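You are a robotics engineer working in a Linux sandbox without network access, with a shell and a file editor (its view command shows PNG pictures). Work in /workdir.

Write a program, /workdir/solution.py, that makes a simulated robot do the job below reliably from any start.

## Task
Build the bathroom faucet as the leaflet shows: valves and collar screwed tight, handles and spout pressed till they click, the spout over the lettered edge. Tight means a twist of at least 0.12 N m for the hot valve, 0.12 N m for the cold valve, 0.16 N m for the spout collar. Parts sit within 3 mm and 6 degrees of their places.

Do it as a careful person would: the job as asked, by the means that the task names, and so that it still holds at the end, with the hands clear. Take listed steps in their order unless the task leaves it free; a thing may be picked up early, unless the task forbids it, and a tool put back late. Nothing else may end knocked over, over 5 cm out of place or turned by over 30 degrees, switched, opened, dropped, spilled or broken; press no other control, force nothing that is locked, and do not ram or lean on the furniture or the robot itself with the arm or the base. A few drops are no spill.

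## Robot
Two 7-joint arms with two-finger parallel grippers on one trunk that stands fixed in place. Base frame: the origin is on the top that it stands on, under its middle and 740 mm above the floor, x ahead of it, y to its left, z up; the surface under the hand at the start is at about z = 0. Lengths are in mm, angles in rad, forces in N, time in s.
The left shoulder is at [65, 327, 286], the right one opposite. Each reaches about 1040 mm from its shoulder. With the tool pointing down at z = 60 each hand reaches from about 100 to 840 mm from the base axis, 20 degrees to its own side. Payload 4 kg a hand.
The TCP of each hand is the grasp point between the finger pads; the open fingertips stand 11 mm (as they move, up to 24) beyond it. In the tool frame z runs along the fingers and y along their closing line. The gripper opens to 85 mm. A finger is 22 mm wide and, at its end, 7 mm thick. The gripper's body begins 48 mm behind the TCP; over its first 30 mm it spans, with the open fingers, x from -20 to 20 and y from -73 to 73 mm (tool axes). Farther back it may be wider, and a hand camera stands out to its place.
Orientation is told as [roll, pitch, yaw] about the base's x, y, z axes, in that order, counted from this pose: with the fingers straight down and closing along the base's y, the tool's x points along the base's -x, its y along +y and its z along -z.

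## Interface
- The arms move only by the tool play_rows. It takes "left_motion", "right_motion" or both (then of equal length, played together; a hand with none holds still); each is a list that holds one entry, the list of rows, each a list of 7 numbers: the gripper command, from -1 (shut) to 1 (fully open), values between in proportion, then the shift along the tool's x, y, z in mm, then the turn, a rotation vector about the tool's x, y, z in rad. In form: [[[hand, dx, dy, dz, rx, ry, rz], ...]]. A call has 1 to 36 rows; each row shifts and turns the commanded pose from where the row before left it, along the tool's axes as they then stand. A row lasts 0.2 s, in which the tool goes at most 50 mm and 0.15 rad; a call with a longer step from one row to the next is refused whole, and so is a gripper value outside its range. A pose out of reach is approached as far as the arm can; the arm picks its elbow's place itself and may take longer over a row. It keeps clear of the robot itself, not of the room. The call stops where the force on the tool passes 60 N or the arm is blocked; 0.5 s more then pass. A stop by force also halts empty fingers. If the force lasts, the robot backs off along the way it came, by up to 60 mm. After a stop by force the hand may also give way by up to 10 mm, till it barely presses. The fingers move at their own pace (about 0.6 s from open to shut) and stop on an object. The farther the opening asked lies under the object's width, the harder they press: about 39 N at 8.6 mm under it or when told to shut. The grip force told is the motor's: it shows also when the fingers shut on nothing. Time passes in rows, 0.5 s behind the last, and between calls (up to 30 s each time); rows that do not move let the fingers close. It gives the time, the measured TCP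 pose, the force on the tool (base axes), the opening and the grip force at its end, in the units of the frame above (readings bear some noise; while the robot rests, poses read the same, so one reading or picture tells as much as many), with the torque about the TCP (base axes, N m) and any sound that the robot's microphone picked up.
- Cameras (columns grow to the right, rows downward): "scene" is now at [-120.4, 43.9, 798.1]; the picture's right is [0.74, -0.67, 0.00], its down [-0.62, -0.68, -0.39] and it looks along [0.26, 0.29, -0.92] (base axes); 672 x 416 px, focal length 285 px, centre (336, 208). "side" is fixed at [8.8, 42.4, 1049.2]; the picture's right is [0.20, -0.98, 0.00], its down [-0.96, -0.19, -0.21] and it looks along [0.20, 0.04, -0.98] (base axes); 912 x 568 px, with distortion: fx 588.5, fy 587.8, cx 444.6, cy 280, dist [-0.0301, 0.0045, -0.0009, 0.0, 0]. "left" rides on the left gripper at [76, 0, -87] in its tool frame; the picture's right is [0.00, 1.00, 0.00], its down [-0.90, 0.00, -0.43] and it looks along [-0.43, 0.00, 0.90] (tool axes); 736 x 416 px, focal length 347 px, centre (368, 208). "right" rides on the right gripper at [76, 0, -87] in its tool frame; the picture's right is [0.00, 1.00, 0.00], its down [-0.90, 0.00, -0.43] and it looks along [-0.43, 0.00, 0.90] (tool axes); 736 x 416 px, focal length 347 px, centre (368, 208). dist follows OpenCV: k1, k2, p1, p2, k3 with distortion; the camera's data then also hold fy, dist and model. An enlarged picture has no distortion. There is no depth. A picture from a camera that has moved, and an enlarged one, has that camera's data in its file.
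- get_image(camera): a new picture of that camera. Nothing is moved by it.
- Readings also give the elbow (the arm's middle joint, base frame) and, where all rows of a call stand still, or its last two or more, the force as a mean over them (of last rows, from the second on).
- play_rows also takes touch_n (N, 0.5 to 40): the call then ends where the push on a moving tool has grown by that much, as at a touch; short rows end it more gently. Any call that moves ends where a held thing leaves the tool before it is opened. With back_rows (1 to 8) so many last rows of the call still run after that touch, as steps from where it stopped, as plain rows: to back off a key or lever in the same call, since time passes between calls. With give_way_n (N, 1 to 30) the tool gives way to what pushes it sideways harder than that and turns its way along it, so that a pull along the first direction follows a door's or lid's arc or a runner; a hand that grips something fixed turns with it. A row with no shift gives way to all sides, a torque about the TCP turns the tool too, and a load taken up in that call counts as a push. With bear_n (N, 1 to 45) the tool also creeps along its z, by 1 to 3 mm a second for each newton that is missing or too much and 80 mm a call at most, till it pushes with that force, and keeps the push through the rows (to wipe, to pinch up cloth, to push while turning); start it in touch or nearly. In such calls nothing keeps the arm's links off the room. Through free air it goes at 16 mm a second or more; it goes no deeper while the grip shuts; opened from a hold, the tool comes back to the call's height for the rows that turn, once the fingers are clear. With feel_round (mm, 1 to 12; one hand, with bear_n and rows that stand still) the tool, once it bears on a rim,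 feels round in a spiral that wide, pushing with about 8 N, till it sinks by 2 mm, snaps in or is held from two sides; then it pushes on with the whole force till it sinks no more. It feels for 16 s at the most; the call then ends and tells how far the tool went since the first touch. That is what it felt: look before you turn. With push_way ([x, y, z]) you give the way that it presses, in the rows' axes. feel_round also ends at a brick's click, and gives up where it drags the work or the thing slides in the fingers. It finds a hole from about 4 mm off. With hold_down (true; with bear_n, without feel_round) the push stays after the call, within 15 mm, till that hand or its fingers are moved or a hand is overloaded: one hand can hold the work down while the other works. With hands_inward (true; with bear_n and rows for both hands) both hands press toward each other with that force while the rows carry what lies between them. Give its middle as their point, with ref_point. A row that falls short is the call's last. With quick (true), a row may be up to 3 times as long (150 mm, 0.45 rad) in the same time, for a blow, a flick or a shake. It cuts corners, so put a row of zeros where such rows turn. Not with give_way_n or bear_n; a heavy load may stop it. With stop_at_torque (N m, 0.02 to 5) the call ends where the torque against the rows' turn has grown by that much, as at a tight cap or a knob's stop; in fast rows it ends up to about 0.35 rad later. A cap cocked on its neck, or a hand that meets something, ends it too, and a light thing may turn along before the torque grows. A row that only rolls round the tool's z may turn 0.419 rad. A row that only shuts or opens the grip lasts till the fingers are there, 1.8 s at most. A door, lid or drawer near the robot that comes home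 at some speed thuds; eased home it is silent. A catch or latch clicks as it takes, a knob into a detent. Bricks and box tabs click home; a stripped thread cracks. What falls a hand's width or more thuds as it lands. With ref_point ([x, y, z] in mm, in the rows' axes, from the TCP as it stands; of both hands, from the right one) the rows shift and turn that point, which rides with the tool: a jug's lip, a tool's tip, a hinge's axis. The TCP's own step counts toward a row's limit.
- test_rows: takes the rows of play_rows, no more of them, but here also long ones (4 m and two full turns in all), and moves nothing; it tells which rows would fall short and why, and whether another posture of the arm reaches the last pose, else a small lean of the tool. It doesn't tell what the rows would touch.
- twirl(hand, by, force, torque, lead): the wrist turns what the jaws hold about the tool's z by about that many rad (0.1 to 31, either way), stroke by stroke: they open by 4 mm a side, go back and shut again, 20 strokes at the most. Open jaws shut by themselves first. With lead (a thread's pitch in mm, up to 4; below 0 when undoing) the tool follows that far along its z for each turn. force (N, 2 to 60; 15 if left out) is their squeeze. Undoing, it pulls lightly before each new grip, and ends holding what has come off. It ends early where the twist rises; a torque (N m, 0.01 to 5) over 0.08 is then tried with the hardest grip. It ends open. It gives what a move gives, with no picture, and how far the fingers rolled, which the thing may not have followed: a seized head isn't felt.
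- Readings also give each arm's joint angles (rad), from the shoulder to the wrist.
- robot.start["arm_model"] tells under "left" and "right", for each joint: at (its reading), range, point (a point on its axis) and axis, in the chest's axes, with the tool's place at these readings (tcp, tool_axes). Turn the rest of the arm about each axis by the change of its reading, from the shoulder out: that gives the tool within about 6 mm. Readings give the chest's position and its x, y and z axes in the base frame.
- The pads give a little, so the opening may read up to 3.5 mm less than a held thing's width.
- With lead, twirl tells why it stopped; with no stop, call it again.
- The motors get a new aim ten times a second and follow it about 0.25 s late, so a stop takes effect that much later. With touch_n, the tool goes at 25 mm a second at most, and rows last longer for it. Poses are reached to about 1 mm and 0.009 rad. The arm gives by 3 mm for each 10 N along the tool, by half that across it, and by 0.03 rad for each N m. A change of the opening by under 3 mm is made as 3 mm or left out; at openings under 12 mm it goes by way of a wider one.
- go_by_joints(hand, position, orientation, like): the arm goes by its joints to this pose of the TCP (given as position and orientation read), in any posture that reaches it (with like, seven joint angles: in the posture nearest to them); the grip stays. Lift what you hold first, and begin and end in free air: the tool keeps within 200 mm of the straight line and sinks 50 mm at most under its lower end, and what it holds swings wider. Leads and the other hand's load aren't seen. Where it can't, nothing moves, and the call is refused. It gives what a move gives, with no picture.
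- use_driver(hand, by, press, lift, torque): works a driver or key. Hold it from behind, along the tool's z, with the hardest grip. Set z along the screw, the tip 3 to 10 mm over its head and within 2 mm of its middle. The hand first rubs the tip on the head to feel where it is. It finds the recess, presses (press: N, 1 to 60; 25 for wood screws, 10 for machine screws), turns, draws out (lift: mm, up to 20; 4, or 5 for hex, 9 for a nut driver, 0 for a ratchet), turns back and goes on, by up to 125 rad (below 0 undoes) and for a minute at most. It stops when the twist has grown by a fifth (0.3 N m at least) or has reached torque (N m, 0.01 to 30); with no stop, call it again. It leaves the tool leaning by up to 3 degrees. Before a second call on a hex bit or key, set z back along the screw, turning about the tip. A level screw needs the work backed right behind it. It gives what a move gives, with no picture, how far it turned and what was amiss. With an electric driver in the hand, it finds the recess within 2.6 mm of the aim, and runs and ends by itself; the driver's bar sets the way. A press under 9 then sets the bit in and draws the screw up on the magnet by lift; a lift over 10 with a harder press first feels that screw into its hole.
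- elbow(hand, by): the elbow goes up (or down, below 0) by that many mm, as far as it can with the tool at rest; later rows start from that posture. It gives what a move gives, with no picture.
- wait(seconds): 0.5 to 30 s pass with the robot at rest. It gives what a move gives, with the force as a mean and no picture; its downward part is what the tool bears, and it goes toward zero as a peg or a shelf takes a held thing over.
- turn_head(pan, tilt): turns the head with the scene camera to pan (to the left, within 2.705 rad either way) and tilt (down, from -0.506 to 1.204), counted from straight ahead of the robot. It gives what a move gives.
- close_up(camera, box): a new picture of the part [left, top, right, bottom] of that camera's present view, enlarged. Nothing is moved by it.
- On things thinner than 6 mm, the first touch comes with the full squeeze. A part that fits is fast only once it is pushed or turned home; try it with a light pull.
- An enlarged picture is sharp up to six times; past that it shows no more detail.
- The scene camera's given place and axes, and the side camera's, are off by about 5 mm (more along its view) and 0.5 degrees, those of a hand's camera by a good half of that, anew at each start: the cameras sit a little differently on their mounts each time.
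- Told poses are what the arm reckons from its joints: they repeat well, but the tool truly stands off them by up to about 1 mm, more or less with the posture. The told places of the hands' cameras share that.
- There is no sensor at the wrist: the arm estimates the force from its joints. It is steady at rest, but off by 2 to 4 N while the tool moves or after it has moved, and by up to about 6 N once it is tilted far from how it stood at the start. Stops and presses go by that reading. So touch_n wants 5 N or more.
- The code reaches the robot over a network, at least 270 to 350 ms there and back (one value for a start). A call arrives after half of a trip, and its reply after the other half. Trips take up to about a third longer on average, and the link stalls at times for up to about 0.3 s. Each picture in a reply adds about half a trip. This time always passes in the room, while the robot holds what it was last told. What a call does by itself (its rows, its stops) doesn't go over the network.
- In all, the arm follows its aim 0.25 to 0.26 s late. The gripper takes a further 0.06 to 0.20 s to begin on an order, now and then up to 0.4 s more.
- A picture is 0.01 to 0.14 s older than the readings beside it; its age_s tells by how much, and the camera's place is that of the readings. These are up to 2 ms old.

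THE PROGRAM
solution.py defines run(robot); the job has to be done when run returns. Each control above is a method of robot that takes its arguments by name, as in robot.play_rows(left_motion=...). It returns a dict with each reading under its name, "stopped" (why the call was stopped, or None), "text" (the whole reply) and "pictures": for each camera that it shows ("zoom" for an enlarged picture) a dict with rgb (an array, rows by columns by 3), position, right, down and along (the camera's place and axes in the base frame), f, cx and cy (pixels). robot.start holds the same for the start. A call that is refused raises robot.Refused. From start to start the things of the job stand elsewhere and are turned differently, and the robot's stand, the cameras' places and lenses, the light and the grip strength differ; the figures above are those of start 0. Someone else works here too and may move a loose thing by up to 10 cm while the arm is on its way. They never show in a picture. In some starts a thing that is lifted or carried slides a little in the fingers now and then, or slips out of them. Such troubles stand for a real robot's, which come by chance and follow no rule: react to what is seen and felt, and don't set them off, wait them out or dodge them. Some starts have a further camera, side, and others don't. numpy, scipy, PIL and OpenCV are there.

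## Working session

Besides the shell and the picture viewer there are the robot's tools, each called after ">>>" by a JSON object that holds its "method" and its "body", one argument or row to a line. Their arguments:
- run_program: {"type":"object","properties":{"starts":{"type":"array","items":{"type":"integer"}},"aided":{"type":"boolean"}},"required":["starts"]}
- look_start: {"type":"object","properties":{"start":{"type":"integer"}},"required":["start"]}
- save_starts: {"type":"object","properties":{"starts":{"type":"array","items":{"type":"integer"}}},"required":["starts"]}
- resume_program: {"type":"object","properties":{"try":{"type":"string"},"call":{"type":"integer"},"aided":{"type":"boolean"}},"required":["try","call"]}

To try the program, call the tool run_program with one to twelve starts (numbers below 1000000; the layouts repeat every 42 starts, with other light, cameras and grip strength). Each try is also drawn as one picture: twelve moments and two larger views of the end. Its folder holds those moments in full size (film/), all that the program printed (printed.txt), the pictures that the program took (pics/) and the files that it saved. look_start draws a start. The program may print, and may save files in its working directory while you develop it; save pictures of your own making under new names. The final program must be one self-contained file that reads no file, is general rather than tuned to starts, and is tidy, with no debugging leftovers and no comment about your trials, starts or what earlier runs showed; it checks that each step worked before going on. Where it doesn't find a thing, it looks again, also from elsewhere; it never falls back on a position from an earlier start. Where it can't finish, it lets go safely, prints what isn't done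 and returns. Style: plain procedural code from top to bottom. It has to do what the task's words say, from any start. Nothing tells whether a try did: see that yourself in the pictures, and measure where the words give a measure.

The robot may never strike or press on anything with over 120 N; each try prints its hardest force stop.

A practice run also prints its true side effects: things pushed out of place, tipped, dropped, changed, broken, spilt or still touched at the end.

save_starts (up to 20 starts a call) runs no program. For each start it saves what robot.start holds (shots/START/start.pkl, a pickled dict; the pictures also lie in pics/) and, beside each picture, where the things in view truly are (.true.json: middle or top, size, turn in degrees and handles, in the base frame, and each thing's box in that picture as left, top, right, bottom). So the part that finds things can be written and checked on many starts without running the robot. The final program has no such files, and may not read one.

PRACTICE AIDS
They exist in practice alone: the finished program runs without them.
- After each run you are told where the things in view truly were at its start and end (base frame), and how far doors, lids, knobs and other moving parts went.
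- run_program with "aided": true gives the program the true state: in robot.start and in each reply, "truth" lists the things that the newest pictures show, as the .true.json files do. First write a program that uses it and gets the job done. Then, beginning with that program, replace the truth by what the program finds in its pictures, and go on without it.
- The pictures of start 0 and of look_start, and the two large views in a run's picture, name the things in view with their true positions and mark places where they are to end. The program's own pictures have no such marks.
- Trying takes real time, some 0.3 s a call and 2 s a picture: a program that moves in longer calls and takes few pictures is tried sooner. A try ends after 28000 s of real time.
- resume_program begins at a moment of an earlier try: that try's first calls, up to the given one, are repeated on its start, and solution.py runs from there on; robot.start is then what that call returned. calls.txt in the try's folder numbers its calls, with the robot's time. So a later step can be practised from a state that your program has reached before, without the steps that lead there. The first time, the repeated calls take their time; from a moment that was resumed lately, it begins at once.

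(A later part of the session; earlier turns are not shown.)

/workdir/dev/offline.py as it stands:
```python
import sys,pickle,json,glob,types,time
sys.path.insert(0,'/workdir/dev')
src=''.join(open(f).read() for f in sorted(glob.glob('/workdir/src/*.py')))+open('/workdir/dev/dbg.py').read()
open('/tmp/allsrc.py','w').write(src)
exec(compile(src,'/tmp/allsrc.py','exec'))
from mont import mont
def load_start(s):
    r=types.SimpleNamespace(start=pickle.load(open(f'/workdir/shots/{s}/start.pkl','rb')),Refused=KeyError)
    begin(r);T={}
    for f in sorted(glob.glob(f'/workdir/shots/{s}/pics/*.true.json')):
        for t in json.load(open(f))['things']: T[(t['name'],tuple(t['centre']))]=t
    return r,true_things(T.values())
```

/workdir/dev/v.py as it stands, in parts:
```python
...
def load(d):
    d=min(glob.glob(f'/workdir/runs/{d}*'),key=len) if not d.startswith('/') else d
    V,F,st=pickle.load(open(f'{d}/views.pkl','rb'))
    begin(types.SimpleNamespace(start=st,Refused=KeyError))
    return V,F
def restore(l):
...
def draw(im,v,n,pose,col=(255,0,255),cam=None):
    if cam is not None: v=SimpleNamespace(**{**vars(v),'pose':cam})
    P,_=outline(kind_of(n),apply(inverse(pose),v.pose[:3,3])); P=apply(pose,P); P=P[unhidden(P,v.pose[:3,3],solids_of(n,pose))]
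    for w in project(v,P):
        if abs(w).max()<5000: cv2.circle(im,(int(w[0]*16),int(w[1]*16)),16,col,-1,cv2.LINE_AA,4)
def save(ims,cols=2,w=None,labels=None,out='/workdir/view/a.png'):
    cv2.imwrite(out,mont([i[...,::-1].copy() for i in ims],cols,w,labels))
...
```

```bash
cd /workdir; grep -v "view\|found spout" runs/044_start170/say.txt | cut -c1-150 | head -30; echo; grep -v "view\|found spout" runs/045_start186/say.txt | cut -c1-150 | head -5; cd dev; cat > w14.py <<'E'
from v import *
ims=[];L=[]
for run,ks in (('044_start170',(0,1,2,3,4)),('045_start186',(0,))):
    V,F=load(run)
    for k in ks:
        v=restore(V[k]); im=v.rgb.copy()
        for f in F:
            if f['n']==k and f.get('quality',0)>.33 and f['name']=='rod': draw(im,v,f['name'],f['pose'],cam=f['cam'])
        ims.append(im); L.append(f'{run[4:]} {k} t{V[k]["clock"]:.0f}')
save(ims,3,500,L)
E
python3 w14.py
```

```text
1372 survey ['rod'] [-371.45 -702.79  482.73  702.67]
1373      found rod 0.37 [ 375. -127.    6.]
1373      found rod 0.34 [341.  46.  27.]
1373      found rod 0.40 [ 375. -125.   11.]
1373 rod [396.8 -85.4  42.3] z[-391. -716. -578.] y0.91 None
1373 TROUBLE rod no hand can get at the rod
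1384      found rod 0.33 [351.  46.  42.]
1384      found rod 0.42 [ 286. -156.   60.]
1384      found rod 0.32 [348.  56.  25.]
1384      found rod 0.38 [ 287. -164.   59.]
1399      found rod 0.34 [341.  42.  42.]
1399      found rod 0.32 [ 316. -134.   43.]
1399      found rod 0.29 [ 376. -123.   44.]
1399      found rod 0.37 [336. 130.  26.]
1415      found rod 0.34 [341.  41.  42.]
1415      found rod 0.26 [ 316. -134.   39.]
1415      found rod 0.36 [336. 130.  26.]
1440      found rod 0.41 [336.  36.  24.]
1440 rod [336.2 -12.4  49.7] z[  -8.  887. -461.] y-1.58 None
1440   drag right [45.  0.  0.] 0 5
1454      found rod 0.31 [336.   8.  42.]
1454      found rod 0.39 [337.   8.  42.]
1454     track rod [0.26 0.33 0.28 0.28 0.27 0.24] 0.33 [-3.31 16.26 -0.16] [-0.    0.   -0.08]
1463     track rod [0.14] 0.14 [-0.07 -0.03 -0.03] [-0. -0. -0.]
1463   seat 0.14 -0.04 0.00 [37.9 -0.  38. ] z[  -0.    0. 1000.] y0.00
1465     track rod [0.11] 0.11 [-0.06 -0.   -0.11] [-0. -0.  0.]
1465   seat 0.11 -0.04 0.00 [37.9 -0.  37.9] z[  -0.    0. 1000.] y0.00
1472     track rod [0.18] 0.18 [ 0.01  0.04 -0.04] [0. 0. 0.]
1472   seat 0.18 -0.00 0.02 [38.  0. 38.] z[   0.   -0. 1000.] y0.00
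1474      found rod 0.34 [349.  91.  42.]

1632 survey ['cold handle'] [-367.32 -695.21  471.99  693.66]
1634      found cold handle 0.81 [374. 159.  13.]
1634 cold handle [374.  159.    0.1] z[   0.    0. 1000.] y0.00 ('right', 0, True)
1641      found cold handle 0.90 [374. 159.  14.]
1641   seen [373.8 158.9   0.7] z[   0.    0. 1000.] y0.00 off [0.61 0.  ]
```

View /workdir/view/a.png

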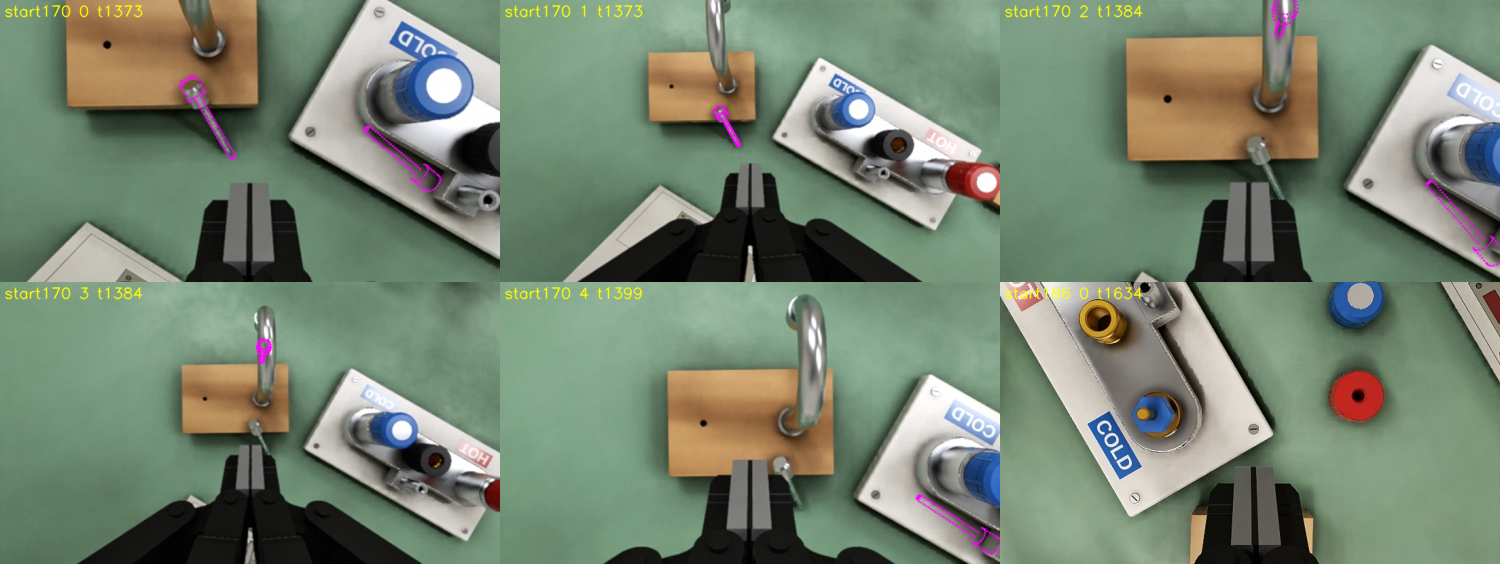

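```bash
cd /workdir; wc -l src/*; cat dev/final.py; ls /tmp/solution_042.py; diff -r /tmp/src_042 src
```

```text
  128 src/00_head.py
  110 src/10_geom.py
  251 src/20_arm.py
  143 src/30_motion.py
  193 src/40_sight.py
  310 src/45_find.py
  203 src/50_plan.py
  346 src/55_look.py
  381 src/60_work.py
 2065 total
import glob,ast,re,collections
src=''.join(open(f).read() for f in sorted(glob.glob('/workdir/src/*.py')))
out=''.join(l for l in src.splitlines(True) if '# DEBUG' not in l)
out=re.sub(r'    best = (max\(.*\))\n    return best\n',r'    return \1\n',out)
tree=ast.parse(out); open('/workdir/solution.py','w').write(out)
names=collections.Counter(re.findall(r'[A-Za-z_]\w*',out))
top=[n.name for n in tree.body if isinstance(n,(ast.FunctionDef,ast.ClassDef))]+[x.id for n in tree.body if isinstance(n,ast.Assign) for t in n.targets for x in ast.walk(t) if isinstance(x,ast.Name)]+[a.asname or a.name for n in tree.body if isinstance(n,(ast.Import,ast.ImportFrom)) for a in n.names]
print('unused top:',[n for n in top if names[n]<2 and n!='run'])
import builtins
for f in [n for n in tree.body if isinstance(n,ast.FunctionDef)]:
    st={x.id for x in ast.walk(f) if isinstance(x,ast.Name) and isinstance(x.ctx,ast.Store)}|{x.arg for x in ast.walk(f) if isinstance(x,ast.arg)}
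    ld={x.id for x in ast.walk(f) if isinstance(x,ast.Name) and isinstance(x.ctx,ast.Load)}
    inner={x.name for x in ast.walk(f) if isinstance(x,(ast.FunctionDef,ast.ExceptHandler))}
    if st-ld-{'_'}: print('unused in',f.name,st-ld-{'_'})
    if ld-st-set(top)-set(dir(builtins))-inner: print('UNDEFINED in',f.name,ld-st-set(top)-set(dir(builtins))-inner)
attrs=collections.Counter(re.findall(r'\bS\.(\w+)',out)); print('rare S attrs',[a for a,c in attrs.items() if c<3])
for i,l in enumerate(out.splitlines(),1):
    if len(l)>120: print(i,len(l),l)
print(len(out.splitlines()),'lines')
/tmp/solution_042.py
diff -r /tmp/src_042/00_head.py src/00_head.py
47c47
< # "dull" is a black that glare may turn grey.
---
> # "dull" is anything from black to white, as glare has it.
74c74
<     "handle": [("tint", 0, 0, 26, 13.5, 1), ("grey", 0, 0, 26, 5, 1),
---
>     "handle": [("tint", 0, 0, 26, 13.5, 1), ("dull", 0, 0, 26, 5, 1),
diff -r /tmp/src_042/45_find.py src/45_find.py
236c236,239
<     for rise, tilt in [(0, 0), (3, 0.2), (10, 0.25)][:3 if name in S.toppled else 2 if "valve" in name[-5:] else 1]:
---
>     tries = (5 if name == "spout" else 3) if name in S.toppled else 2 if kind_of(name) == "valve" else 1
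>     for rise, tilt in [(0, 0), (3, 0.2), (10, 0.25), (6, 0.15), (6, 0.15)][:tries]:
>         if len(fits) > 2:
>             pose = max(fits, key=lambda found: found.match + found.edge).pose
274,275c277,282
<     count = 6 if name in S.toppled else 3
<     fits = [settle(name, view, pose) for pose in shortlist(name, poses, scores, count, 3 * grain)]
---
>     groups, count = [scores], 3
>     if name in S.toppled:
>         # The many likenesses on the chrome plate must not crowd out what lies beside it.
>         over = distance(slabs, middle_of(name, poses) * (1, 1, 0)) < 15
>         groups, count = [scores * over, scores * ~over], 6
>     fits = [settle(name, view, pose) for group in groups for pose in shortlist(name, poses, group, count, 3 * grain)]
288c295
<     """Which poses are not taken by another thing; rod and spout stand only in their block."""
---
>     """Which poses are not taken by another thing; rod and spout stand only in their block, or a fallen rod on end."""
290c297,299
<     free = distance(others, middle_of(name, poses)) > 7
---
>     height = MIDDLES.get(kind_of(name), (0, 0, 20))[2]
>     feet, core = poses[:, :3, 3], poses[:, :3, 3] + height * poses[:, :3, 2]
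>     free = (distance(others, core) > 7) & (misses_at(name, poses) < 2)
293,294c302
<         free &= distance(fixed, middle_of(name, poses)) > GRIPS[kind_of(name)].width / 2 - 5
<     free &= misses_at(name, poses) < 2
---
>         free &= distance(fixed, core) > min(GRIPS[kind_of(name)].width / 2, height) - 5
296,297c304,307
<         foot = np.abs(apply(inverse(S.things["spout block"]), poses[:, :3, 3]))
<         free &= (np.linalg.norm(foot - BLOCK_HOLE, axis=1) < 18) | (poses[:, 2, 2] < 0.9)
---
>         stands = np.linalg.norm(np.abs(apply(inverse(S.things["spout block"]), feet)) - BLOCK_HOLE, axis=1) < 18
>         if name == "rod" and name in S.toppled:
>             stands |= (feet[:, 2] < 10) & (distance(things_about([name]), feet + 8 * Z) > 3)
>         free &= stands | (poses[:, 2, 2] < 0.9)
diff -r /tmp/src_042/60_work.py src/60_work.py
24c24
< def come_down(hand, goal, touch=10):
---
> def come_down(hand, goal):
26,27c26,27
<     glide(hand, backed(goal, 32))
<     glide(hand, goal, touch_n=touch)
---
>     glide(hand, backed(goal, 32), touch_n=15)
>     glide(hand, goal, touch_n=10)
161a162,163
>     if not best_posture(hand, [backed(at), at], hand_balls(0), surroundings(hand, name)):
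>         return
163,165c165,169
<     glide(hand, backed(at), backed(at, 14))
<     glide(hand, backed(at, -6), touch_n=6)
<     glide(hand, moved(S.aim[hand], shift), step=4, bear_n=7, give_way_n=15)
---
>     glide(hand, backed(at))
>     if come_down(hand, backed(at, 14)):
>         glide(hand, backed(at, -6), touch_n=6)
>         glide(hand, moved(S.aim[hand], shift), step=4, bear_n=7, give_way_n=15)
>         S.things[name] = moved(S.things[name], 0.7 * shift)
167d170
<     S.things[name] = moved(S.things[name], 0.7 * shift)
```

```bash
cd /workdir/dev; python3 final.py; cd ..; sed -n 1,500p solution.py
```

```text
unused top: []
rare S attrs ['posts', 'head']
2037 lines
"""Build the bathroom faucet: valves, collar, covers, handles, plug rod, spout.

Lengths are in mm and angles in rad.  A pose is a 4 x 4 matrix in the base frame.  A part's frame
has its origin in the middle of its lower end and z along its axis.  The plate's frame lies on the
table under the middle port, with x away from the lettered edge and y toward HOT.
"""
import contextlib
import functools
import itertools
import math
import re
from types import SimpleNamespace

import cv2
import numpy as np
from scipy.spatial.transform import Rotation

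HANDS = ("left", "right")
ROUND = ("hot valve", "cold valve", "collar", "first cover", "second cover", "hot handle", "cold handle", "rod")
PARTS = ROUND + ("spout",)
BLOCKS = ("spout block", "valve block")
X, Y, Z = np.eye(3)
TOOL_DOWN = np.diag([-1.0, 1.0, -1.0])
FULL_WIDTH = 85.2

# Solids of each kind of thing: (x, y, z from, z to, half length, half width, corner radius).
SOLIDS = {
    "valve": [(0, 0, 0, 12, 9.2, 9.2, 9.2), (0, 0, 12, 28, 11.9, 11.9, 11.9), (0, 0, 28, 52, 4, 4, 4)],
    "collar": [(0, 0, 0, 26.5, 19, 19, 19)],
    "cover": [(0, 0, 0, 37.3, 20, 20, 20)],
    "handle": [(0, 0, 0, 26, 19, 19, 19)],
    "rod": [(0, 0, 0, 55, 2.5, 2.5, 2.5), (0, 0, 55, 73, 7.5, 7.5, 7.5)],
    "spout end": [(0, 0, 0, 29, 7.7, 7.7, 7.7), (0, 0, 29, 35.8, 12, 12, 12), (0, 0, 35.8, 104, 7.9, 7.9, 7.9)],
    "plate": [(0, 0, 0, 18, 65, 130, 0), (0, 0, 18, 38, 28, 103, 28), (38, 0, 18, 38, 15, 15, 0),
              (0, 75, 38, 52, 16, 16, 16), (0, -75, 38, 52, 16, 16, 16),
              (0, 0, 38, 60, 13.3, 13.3, 13.3), (38, 0, 38, 68, 6.5, 6.5, 6.5)],
    "valve block": [(0, 0, 0, 20, 30, 60, 0)],
    "spout block": [(0, 0, 0, 34, 45, 70, 0)],
    "leaflet": [(48, 0, 0, 297, 48, 210, 0)],
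    "wall": [(500, 0, -700, 2000, 500, 3000, 0)],
}
SOLIDS["spout"] = SOLIDS["spout end"] + [(70, 0, 89, 105.7, 9.5, 9.5, 9.5)]
LABELS = [(-46, y, 18, 18.2, 10, 25, 0) for y in (75, -75)]
MIDDLES = {"collar": (0, 0, 13), "handle": (0, 0, 13), "rod": (0, 0, 55), "spout": (25, 0, 90)}
# What shows in pictures: rims (x, y, z, radius), round walls (colour, x, y, z from, z to, radius) and
# rings on flat faces (colour, x, y, z, radius, facing up or down).  "tint" is red for hot and blue for cold;
# "dull" is anything from black to white, as glare has it.
RIMS = {
    "valve": [(0, 0, 0, 8.5), (0, 0, 52, 3.6), (0, 0, 28, 4), (0, 0, 12, 9.2)],
    "collar": [(0, 0, 26.5, 10), (0, 0, 26.5, 18.1), (0, 0, 25, 8.5), (0, 0, 25.5, 19), (0, 0, 0.5, 19), (0, 0, 0, 15)],
    "cover": [(0, 0, 37.3, 5), (0, 0, 37.3, 18.5), (0, 0, 35.7, 20), (0, 0, 0.5, 20), (0, 0, 0, 17)],
    "handle": [(0, 0, 26, 10), (0, 0, 25.8, 16), (0, 0, 22.8, 19), (0, 0, 0.5, 19), (0, 0, 0, 4.5)],
    "rod": [(0, 0, 73, 5.45), (0, 0, 70.8, 7.45), (0, 0, 56.7, 7.45), (0, 0, 0, 2)],
    "spout": [(0, 0, 35.8, 12), (0, 0, 29, 12), (0, 0, 2.2, 7.7), (70, 0, 105.7, 9.5), (70, 0, 89, 9.5)],
    "spout end": [(0, 0, z, r) for z, r in ((2.2, 7.7), (9.3, 7.8), (16.4, 7.8), (29, 12), (35.8, 12), (37.8, 10),
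                                            (37.8, 7.9))],
    "plate": [(0, y, z, r) for y in (75, -75) for z, r in ((52, 10.45), (52, 15), (51, 9.45), (51, 16))]
    + [(0, 0, 60, 8.95), (0, 0, 60, 12.3), (0, 0, 59, 7.95), (0, 0, 59, 13.3), (38, 0, 68.1, 4.43), (38, 0, 68.1, 6.57)]
    + [(x, y, 19.7, 3.6) for x in (53, -53) for y in (118, -118)],
}
WALLS = {
    "valve": [("tint", 0, 0, 13, 27, 12.3), ("brass", 0, 0, 1, 12, 9.2), ("brass", 0, 0, 29, 51, 4)],
    "collar": [("black", 0, 0, 1, 25, 19)],
    "cover": [("grey", 0, 0, 1, 35, 20)],
    "handle": [("tint", 0, 0, 1, 22, 19)],
    "rod": [("grey", 0, 0, 57, 70.5, 7.45), ("grey", 0, 0, 1, 56, 2.55)],
    "spout": [("grey", 0, 0, 40, 103.7, 7.9), ("grey", 70, 0, 89, 105, 9.5), ("brass", 0, 0, 1, 28, 7.7)],
    "spout end": [("brass", 0, 0, 1, 28, 7.7), ("grey", 0, 0, 40, 62, 7.9)],
}
FACES = {
    "valve": [("tint", 0, 0, 28, 8, 1), ("brass", 0, 0, 52, 1, 1)],
    "collar": [("dark", 0, 0, 26.5, 6.5, 1), ("dull", 0, 0, 26.5, 14, 1), ("black", 0, 0, 0, 17, -1)],
    "cover": [("grey", 0, 0, 37.3, 9, 1), ("grey", 0, 0, 37.3, 15, 1), ("grey", 0, 0, 0, 18.5, -1)],
    "handle": [("tint", 0, 0, 26, 13.5, 1), ("dull", 0, 0, 26, 5, 1),
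               ("tint", 0, 0, 0, 12, -1), ("tint", 0, 0, 0, 8, -1)],
    "rod": [("grey", 0, 0, 73, 2.5, 1)],
    "plate": [("brass", 0, 0, 60, 10.5, 1), ("brass", 0, 75, 52, 12.7, 1), ("brass", 0, -75, 52, 12.7, 1),
              ("red", -46, 75, 18, 8, 1), ("blue", -46, -75, 18, 8, 1)]
    + [("grey", x, y, 18, 6, 1) for x, y in ((-48, 0), (-35, 116), (-35, -116), (52, 95), (52, -95))],
    "valve block": [("wood", 0, y, 20, 24, 1) for y in (-30, 30)],
    "spout block": [("wood", x, y, 34, 12, 1) for x in (-27, 27) for y in (-52, 0, 52)],
    "leaflet": [("grey", 0.505 * z, y, z, 1, 1) for z in (12, 130, 250) for y in (0, -195, -100, 100, 195)]
    + [("table", -30, y, 0, 10, 1) for y in (-170, -60, 60, 170)],
}
for block in BLOCKS:
    FACES[block] += [("table", x * (SOLIDS[block][0][4] + 28), y * (SOLIDS[block][0][5] + 28), 0, 6, 1)
                     for x, y in ((1, 0), (-1, 0), (0, 1), (0, -1))]
HUES = {"red": (2, 15), "blue": (215, 20), "brass": (42, 22), "wood": (31, 14)}
# How finely each kind of thing is looked for (mm), and in how many headings.
GRAINS = {"valve": (3, 24), "collar": (3, 16), "cover": (3, 16), "handle": (3, 16), "rod": (2.5, 48), "spout": (4, 48),
          "plate": (7, 72), "valve block": (5, 36), "spout block": (5, 48), "leaflet": (12, 90)}
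# Heights at which a fallen part may lie: the table, the plate or the valve block, the deck or the spout block.
LEVELS = (0, 19, 36)
LEAFLET_LEAN, HEX_CORNER, BEND_MIDDLE, BEND_RADIUS, BLOCK_HOLE = 0.468, 13.4, (35, 0, 103.7), 35, (0, 37, 5)
MAST_FOOT = [(0, 0, 0, 45, 50, 50, 50), (0, 0, 45, 125, 40, 35, 20), (-15, 0, 92, 125, 85, 28, 10)]
HEAD = [(-60, 0, 680, 900, 150, 150, 140)]

# Where a part is gripped: height on its axis, width there, lowest height for a fingertip, how far off its axis
# the tool may be and the camera has to be when it is fitted, and whether it can be stood on the table.
GRIPS = {kind: SimpleNamespace(height=h, width=w, lowest=low, slant=slant, sight=sight, stands=stands)
         for kind, h, w, low, slant, sight, stands in [
             ("valve", 20, 26.5, 7, 1.25, 0, False), ("collar", 16, 38, 6, 0.3, 0, True),
             ("cover", 24, 40, 14, 0.55, 0, True), ("handle", 16, 38, 6, 0.55, 0, True),
             ("rod", 66, 15, 56, 1.0, 0.22, False), ("spout", 92, 16, 80, 1.0, 0, False),
             ("lying spout", 78, 16, 50, 1.0, 0.5, False), ("bend", 0, 17.5, -99, 0, 0, False)]}
# Where a part goes in the plate's frame: x, y, and the height of its lower end where it enters, where it
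# comes to rest by itself, and where it is home.
SEATS = {name: SimpleNamespace(x=x, y=y, entry=entry, rest=rest, home=home) for name, x, y, entry, rest, home in [
    ("hot valve", 0, 75, 52, 46, 40), ("cold valve", 0, -75, 52, 46, 40), ("collar", 0, 0, 60, 46, 38),
    ("first cover", 0, 75, 92, 38, 38), ("second cover", 0, -75, 92, 38, 38), ("hot handle", 0, 75, 92, 78, 77),
    ("cold handle", 0, -75, 92, 78, 77), ("rod", 38, 0, 68, 38, 38), ("spout", 0, 0, 64, 37.6, 36.3)]}
PITCHES, TWIST, ASKEW = {"valve": 1.5, "collar": 2.0}, 0.35, 0.06
# The robot keeps these balls of the hand off its own mast and feet, whatever the opening.
GUARD = np.array([(0, 48, 4, 9), (0, -48, 4, 9), (0, 60, -40, 21), (0, -60, -40, 21), (0, 45, -70, 30),
                  (0, -45, -70, 30), (80, 0, -99, 23), (0, 0, -120, 56), (0, 0, -190, 56)], float)
TURNS = np.arange(24) * math.pi / 12
SWIVELS = (0, 0.4, -0.4, 0.8, -0.8)
LEANS = (0, 0.79, -0.79, 0.26, -0.26, 0.52, -0.52, 0.66, -0.66, 0.92, -0.92)
HOVER, JAW_ROOM, SURE = 60.0, 11.0, 0.4
PARKED = np.array([0, -0.35, 0, 0.9, 0, 1.3, 1.57])

MOUNT = np.array([[0, -0.90283, -0.43001, 76.3], [1, 0, 0, 0], [0, -0.43001, 0.90283, -86.8], [0, 0, 0, 1]])

S = SimpleNamespace()


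class Trouble(Exception):
    """A step did not work out."""


# ---------------------------------------------------------------- geometry

def unit(v):
    v = np.asarray(v, float)
    return v / np.maximum(np.linalg.norm(v, axis=-1, keepdims=True), 1e-9)


def rot(vector):
    return cv2.Rodrigues(np.asarray(vector, float))[0]


def rotvec(matrix):
    return Rotation.from_matrix(matrix).as_rotvec()


def frame(at=(0, 0, 0), axes=None):
    pose = np.eye(4)
    pose[:3, 3] = at
    if axes is not None:
        pose[:3, :3] = axes
    return pose


def flat(x, y, yaw=0.0, z=0.0):
    return frame((x, y, z), rot(Z * yaw))


def inverse(pose):
    return frame(-pose[:3, :3].T @ pose[:3, 3], pose[:3, :3].T)


def apply(pose, points):
    return np.asarray(points, float) @ pose[:3, :3].T + pose[:3, 3]


def moved(pose, shift):
    return frame(shift) @ pose


def turned(pose, vector, about):
    """The pose turned by a rotation vector about a point, both in the base frame."""
    return frame(about) @ frame(axes=rot(vector)) @ frame(-np.asarray(about, float)) @ pose


def heading(vector):
    return math.atan2(vector[1], vector[0])


def wrap(angle):
    return (angle + math.pi) % (2 * math.pi) - math.pi


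def angle_between(a, b):
    return math.acos(float(np.clip(unit(a) @ unit(b), -1, 1)))


def turn_onto(a, b):
    """The shortest rotation vector that takes direction a to direction b."""
    return unit(np.cross(a, b)) * angle_between(a, b)


def gap(a, b):
    """Distance and angle between two poses."""
    return np.linalg.norm(a[:3, 3] - b[:3, 3]), np.linalg.norm(rotvec(a[:3, :3].T @ b[:3, :3]))


def placed(pose, solids):
    return [(pose @ frame((x, y, (z0 + z1) / 2)), (hx, hy, (z1 - z0) / 2, r))
            for x, y, z0, z1, hx, hy, r in solids]


def rod_between(a, b, radius):
    axes = rot(turn_onto(Z, b - a + [1e-6, 0, 0]))
    return frame((a + b) / 2, axes), (radius, radius, np.linalg.norm(b - a) / 2, radius)


def distance(solids, points):
    """Signed distance from each point to the nearest solid."""
    flat_points = np.asarray(points, float).reshape(-1, 3)
    best = np.full(len(flat_points), 100.0)
    for pose, (hx, hy, hz, r) in solids:
        offset = flat_points - pose[:3, 3]
        near = np.flatnonzero((np.abs(offset) < np.abs(pose[:3, :3]) @ (hx, hy, hz) + 100).all(1))
        q = np.abs(offset[near] @ pose[:3, :3]) - (hx - r, hy - r, hz)
        side = np.hypot(*np.maximum(q[:, :2], 0).T) + np.minimum(q[:, :2].max(1), 0) - r
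        d = np.hypot(np.maximum(side, 0), np.maximum(q[:, 2], 0)) + np.minimum(np.maximum(side, q[:, 2]), 0)
        best[near] = np.minimum(best[near], d)
    return best.reshape(np.shape(points)[:-1])


def kind_of(name):
    return name if name in SOLIDS else name.split()[-1]


def middle_of(name, pose):
    return pose[..., :3, 3] + pose[..., :3, :3] @ MIDDLES.get(kind_of(name), (0, 0, 20))


def solids_of(name, pose):
    if name == "leaflet":
        pose = pose @ frame(axes=rot(Y * LEAFLET_LEAN))
    bend = [apply(pose, BEND_MIDDLE + BEND_RADIUS * (X * math.cos(a) + Z * math.sin(a)))
            for a in np.linspace(0, math.pi, 8) if name == "spout"]
    return placed(pose, SOLIDS[kind_of(name)]) + [rod_between(a, b, 7.3) for a, b in zip(bend, bend[1:])]


def things_about(skip=()):
    return [s for name, pose in S.things.items() if name not in skip for s in solids_of(name, pose)]


# ---------------------------------------------------------------- the arms: kinematics and clearance

def arm_model(hand):
    """Joint axes and tool of one arm with all joints at zero, in the base frame."""
    told = S.robot.start["arm_model"][hand]
    pose = frame(S.robot.start["chest position"], np.array(S.robot.start["chest axes"]).T)
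    points, axes = [], []
    for at, point, axis in zip(told["at"], told["point"], told["axis"]):
        points.append(apply(pose, point))
        axes.append(pose[:3, :3] @ unit(axis))
        pose = pose @ turned(np.eye(4), -at * unit(axis), point)
    points, axes = np.array(points), np.array(axes)
    tool = pose @ frame(told["tcp"], np.array(told["tool_axes"]).T)
    tool[:3, :3] = Rotation.from_matrix(tool[:3, :3]).as_matrix()
    limits = np.array(told["range"]) + np.outer([0.12, 0.1, 0.12, 0.04, 0.12, 0.06, 0.1], [1, -1])
    limits[[3, 5], 0] = 0.18
    return SimpleNamespace(points=points, axes=axes, tool=tool, limits=limits, signs=np.sign(axes.sum(1)),
                           shoulder=np.r_[points[0, :2], points[1, 2]], upper=points[3, 2] - points[1, 2],
                           fore=points[5, 2] - points[3, 2], wrist=tool[2, 3] - points[5, 2])


def forward(hand, q):
    """Tool poses, joint places and joint axes for rows of joint angles."""
    arm = S.arms[hand]
    q = np.atleast_2d(q)
    pose = np.tile(np.eye(4), (len(q), 1, 1))
    points, axes = [], []
    for point, axis, angle in zip(arm.points, arm.axes, q.T):
        points.append(pose[:, :3, :3] @ point + pose[:, :3, 3])
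        axes.append(pose[:, :3, :3] @ axis)
        step = np.tile(np.eye(4), (len(q), 1, 1))
        step[:, :3, :3] = Rotation.from_rotvec(np.outer(angle, axis)).as_matrix()
        step[:, :3, 3] = point - step[:, :3, :3] @ point
        pose = pose @ step
    return pose @ arm.tool, np.stack(points, 1), np.stack(axes, 1)


def polish(hand, q, poses, rounds=3):
    """Newton steps that bring rows of joint angles to their poses; also tells which got there."""
    for last in [False] * rounds + [True]:
        tool, points, axes = forward(hand, q)
        miss = np.c_[(poses[:, :3, 3] - tool[:, :3, 3]) / 300,
                     rotvec(poses[:, :3, :3] @ tool[:, :3, :3].transpose(0, 2, 1))]
        if last:
            limits = S.arms[hand].limits
            return q, (np.abs(miss).max(1) < 0.004) & ((q > limits[:, 0]) & (q < limits[:, 1])).all(1)
        jac = np.concatenate([np.cross(axes, tool[:, None, :3, 3] - points) / 300, axes], 2)
        pull = np.linalg.solve(jac.transpose(0, 2, 1) @ jac + 1e-4 * np.eye(6), miss[..., None])
        q = q + np.clip((jac @ pull)[..., 0], -0.4, 0.4)


def zyz(matrices, sign):
    b = sign * np.arccos(np.clip(matrices[:, 2, 2], -1, 1))
    a = np.arctan2(sign * matrices[:, 1, 2], sign * matrices[:, 0, 2])
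    c = np.arctan2(sign * matrices[:, 2, 1], -sign * matrices[:, 2, 0])
    return np.c_[a, b, c]


def in_reach(hand, poses):
    """A quick test by the distance from shoulder to wrist."""
    arm = S.arms[hand]
    span = np.linalg.norm(poses[..., :3, 3] - arm.wrist * poses[..., :3, 2] - arm.shoulder, axis=-1)
    most, least = np.sqrt(arm.upper ** 2 + arm.fore ** 2 + 2 * arm.upper * arm.fore * np.cos(arm.limits[3]))
    return (span > least) & (span < most)


def postures(hand, pose):
    """Joint angles that put the tool at the pose, with the elbow up or swung a little aside."""
    arm = S.arms[hand]
    if not in_reach(hand, pose):
        return np.zeros((0, 7))
    reach = pose[:3, 3] - arm.wrist * pose[:3, 2] - arm.shoulder
    span, along = np.linalg.norm(reach), unit(reach)
    lift = math.acos((arm.upper ** 2 + span ** 2 - arm.fore ** 2) / (2 * arm.upper * span))
    up = unit(Z - along * along[2])
    swing = np.array([0.01, -0.3, 0.3, -0.6, 0.6, -0.9, 0.9])[:, None]
    upper = math.cos(lift) * along + math.sin(lift) * (np.cos(swing) * up + np.sin(swing) * np.cross(along, up))
    fore = unit(reach - arm.upper * upper)
    hinge = unit(np.cross(upper, fore))
    upper_axes = np.stack([np.cross(hinge, upper), hinge, upper], 2)
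    fore_axes = np.stack([np.cross(hinge, fore), hinge, fore], 2)
    bend = np.arccos((upper * fore).sum(1))
    wrist = fore_axes.transpose(0, 2, 1) @ pose[:3, :3] @ arm.tool[:3, :3].T
    q = np.vstack([np.c_[zyz(upper_axes, s), bend, zyz(wrist, 1)] for s in (1, -1)])
    q, ok = polish(hand, q * arm.signs, np.tile(pose, (len(q), 1, 1)))
    return q[ok]


def fingertip(width):
    """How far the fingertips stand beyond the TCP at this opening."""
    return math.sqrt(57 ** 2 - (width / 2 - 5.2) ** 2) - 32.4


def hand_balls(width):
    """Balls (x, y, z, radius) in the tool frame that cover the hand, a safety margin included."""
    a, tip = width / 2, fingertip(width)
    finger = [(x, a + 3.7, tip - back, 4.4) for x in (-7.3, 0, 7.3) for back in (3.7, 10, 17, 25, 33)]
    finger += [(x, a + y, tip - 0.3, 0.5) for x in (-10.7, 10.7) for y in (0.5, 7)]
    for x in (-10, 10):
        finger += [(x, a + 18, tip - 49, 14), (x, a + 4, tip - 50, 11), (0.6 * x, a / 2 + 39, -55, 14),
                   (0.6 * x, 60, tip - 98, 15), (x, a / 2 + 14, -52, 12)]
    body = [(0, y, -68, 24) for y in (-24, 0, 24)]
    body += [(0, 0, z, 46) for z in (-105, -135, -165, -195, -230)] + [(0, 0, -270, 58), (0, 0, -310, 62)]
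    body += [(-42, 0, -100, 29), (80, 0, -99, 25), (50, 0, -115, 16)] + [(58, y, -152, 24) for y in (-28, 0, 28)]
    return np.array(finger + [(x, -y, z, r) for x, y, z, r in finger] + body)


def load_balls(name, in_tool):
    """Balls in the tool frame that cover a held part."""
    return np.array([(*apply(pose, (0, 0, z)), 1.1 * r) for pose, (_, _, half, r) in solids_of(name, in_tool)
                     for z in np.linspace(-1, 1, int(2 * half / max(r, 6)) + 2) * max(half - 0.6 * r, 0)])


def arm_solids(hand, posture):
    tool, points, _ = forward(hand, posture)
    chain = [S.arms[hand].shoulder, points[0, 3], points[0, 5], apply(tool[0], (0, 0, -160))]
    return [rod_between(a, b, 52) for a, b in zip(chain, chain[1:])] + placed(tool[0], [(15, 0, -170, 25, 82, 75, 40)])


def trunk_solids():
    solids = placed(np.eye(4), MAST_FOOT) + [rod_between(np.array([0, 0, 110]), np.array([-150, 0, 690]), 30)]
    for arm in S.arms.values():
        x, y, z = arm.shoulder
        solids += placed(np.eye(4), [(x, y, 0, z, 47, 47, 47), (x, y, z - 70, z + 50, 62, 62, 62)])
    return solids


def other(hand):
    return HANDS[hand == "left"]


def robot_about(hand, posture=None):
    """Trunk, head and the whole other arm, as it stands or in the given posture."""
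    posture = joints(other(hand)) if posture is None else posture
    return trunk_solids() + placed(np.eye(4), HEAD) + arm_solids(other(hand), posture)


def tool_clearance(poses, balls, solids):
    """The least gap between the balls and the solids or the table, for each tool pose."""
    at, guard = (poses[:, None, :3, 3] + b[:, :3] @ poses[:, :3, :3].transpose(0, 2, 1) for b in (balls, GUARD))
    return np.minimum((np.minimum(distance(solids, at), at[..., 2]) - balls[:, 3]).min(1),
                      (distance(S.posts, guard) - GUARD[:, 3]).min(1))


def arm_clearance(hand, q, balls, solids):
    """The same for rows of joint angles, in two columns: for the links and for the hand."""
    tool, points, _ = forward(hand, q)
    shoulder, elbow, wrist = S.arms[hand].shoulder, points[:, 3], points[:, 5]
    links = [shoulder + t * (elbow - shoulder) for t in np.linspace(0.42, 1, 5)]
    links += [elbow + t * (wrist - elbow) for t in np.linspace(0.2, 1, 5)]
    links = np.stack(links, 1)
    free = (np.minimum(distance(solids, links), links[..., 2]) - 66).min(1)
    at = tool[:, None, :3, 3] + balls[:, :3] @ tool[:, :3, :3].transpose(0, 2, 1) - shoulder
    upper = unit(elbow - shoulder)[:, None]
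    t = np.clip((at * upper).sum(2, keepdims=True), 0, S.arms[hand].upper)
    own = (np.linalg.norm(at - t * upper, axis=2) - balls[:, 3] - 52).min(1)
    return np.c_[free, np.minimum(own, tool_clearance(tool, balls, solids))]


def between(a, b, step=25.0, turn=0.2):
    """Poses along the straight way from a to b, without a."""
    far, angle = gap(a, b)
    n = max(1, math.ceil(far / step), math.ceil(angle / turn))
    vector = rotvec(a[:3, :3].T @ b[:3, :3])
    return [frame(a[:3, 3] + t * (b[:3, 3] - a[:3, 3]), a[:3, :3] @ rot(t * vector)) for t in np.arange(1, n + 1) / n]


def best_posture(hand, poses, balls, solids):
    """The best posture at the first pose from which the tool can follow the others, with its cost."""
    q = start = postures(hand, poses[0])
    if not len(q):
        return None
    arm = S.arms[hand]
    free, slack = arm_clearance(hand, q, balls, solids).min(1), np.full(len(q), 0.4)
    for pose in [p for a, b in zip(poses, poses[1:]) for p in between(a, b, 25, 0.3)]:
        q, ok = polish(hand, q, np.tile(pose, (len(q), 1, 1)))
        free = np.where(ok, np.minimum(free, arm_clearance(hand, q, balls, solids).min(1)), -1)
        slack = np.minimum(slack, np.minimum(q - arm.limits[:, 0], arm.limits[:, 1] - q).min(1))
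    if free.max() < 0:
        return None
    height = forward(hand, start)[1][:, 3, 2]
    cost = (0.15 * np.abs(start - joints(hand)).max(1) + 0.1 * np.abs(start[:, [2, 4]]).sum(1) + 2 * (0.4 - slack)
            + (height.max() - height) / 300 + 1 / (1 + np.maximum(free, 0)) + 100 * (free < 0))
    return start[cost.argmin()], cost.min()


def joint_line(a, b, step=0.03):
    return np.linspace(a, b, max(2, math.ceil(np.abs(b - a).max() / step) + 1))


def raised(hand, q, shift):
    """The posture reached by shifting the tool, as a list that is empty if there is none."""
    pose = forward(hand, q)[0][0]
    for at in between(pose, moved(pose, shift)):
        (q,), ok = polish(hand, q[None], at[None], 2)
    return [q] if ok[0] else []


def grow(hand, start, goal, clear):
    """Grow trees of free postures from start and goal till they meet; gives the way between them, or None."""
    trees, low, high = ([[start]], [[goal]]), *S.arms[hand].limits.T

    def reach_out(tree, target, most):
        way = min(tree, key=lambda way: np.linalg.norm((way[-1] - target) * (3, 3, 2, 2, 1, 1, 0.5)))
        q = joint_line(way[-1], target)[:most]
        count = np.r_[clear(q), False].argmin()
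        tree += [way + [q[k]] for k in range(count - 1, 2, -12)]
        return way + [q[max(count - 1, 0)]], count == len(q)

    for attempt in range(500):
        mine, theirs = trees[attempt % 2], trees[1 - attempt % 2]
        base = mine[S.random.integers(len(mine))][-1]
        targets = raised(hand, base, 50 * (S.random.normal(size=3) + Z)) * (attempt % 6 < 2)
        wander = (PARKED if attempt % 6 < 4 else base) + S.random.uniform(-1, 1, 7) * (1.6, 0.9, 1, 0.9, 1, 0.9, 2.5)
        out, _ = reach_out(mine, (targets or [np.clip(wander, low, high)])[0], 35)
        back, met = reach_out(theirs, out[-1], None)
        if met:
            return (out + back[-2::-1])[::-1 if attempt % 2 else 1]
    return None


def route(hand, goal, balls, solids):
    """Postures that lead clear of everything from the present one to the goal."""
    start = joints(hand)
    room, ends = arm_clearance(hand, np.array([start, goal]), balls, solids), forward(hand, [start, goal])[0][:, :3, 3]

    def clear(q):
        away = np.linalg.norm(forward(hand, q)[0][:, None, :3, 3] - ends, axis=2)
        need = (room - 1.5 + care * away[..., None]).min(1)
        return (arm_clearance(hand, q, balls, solids) > np.minimum(need, (0, 7 + 45 * care))).all(1)

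    def passable(way):
        return all(clear(joint_line(a, b)).all() for a, b in zip(way, way[1:]))

    middles = [[]]
    for rise in (40, 90, 160, 240):
        first, middle, last = (raised(hand, q, Z * rise) for q in (start, (start + goal) / 2, goal))
        middles += [middle, first, last, first + last]
    for care in (0.15, 0.06, 0.02):
        ways = ([start, *middle, goal] for middle in middles)
        way = next(filter(passable, ways), None) or grow(hand, start, goal, clear)
        if way:
            short = [start]
            while len(way) > 1:
                way = way[next(k for k in range(len(way) - 1, 0, -1) if k == 1 or passable([way[0], way[k]])):]
                short.append(way[0])
            return short[1:]
    raise Trouble(f"no free way for the {hand} arm")


# ---------------------------------------------------------------- moving

def call(control, **arguments):
    reply = getattr(S.robot, control)(**arguments)
    if "left_position" in reply:
        S.now = reply
    S.clicked |= bool(re.search("heard:.*(?:snap|click)", reply["text"]))
    return reply
```

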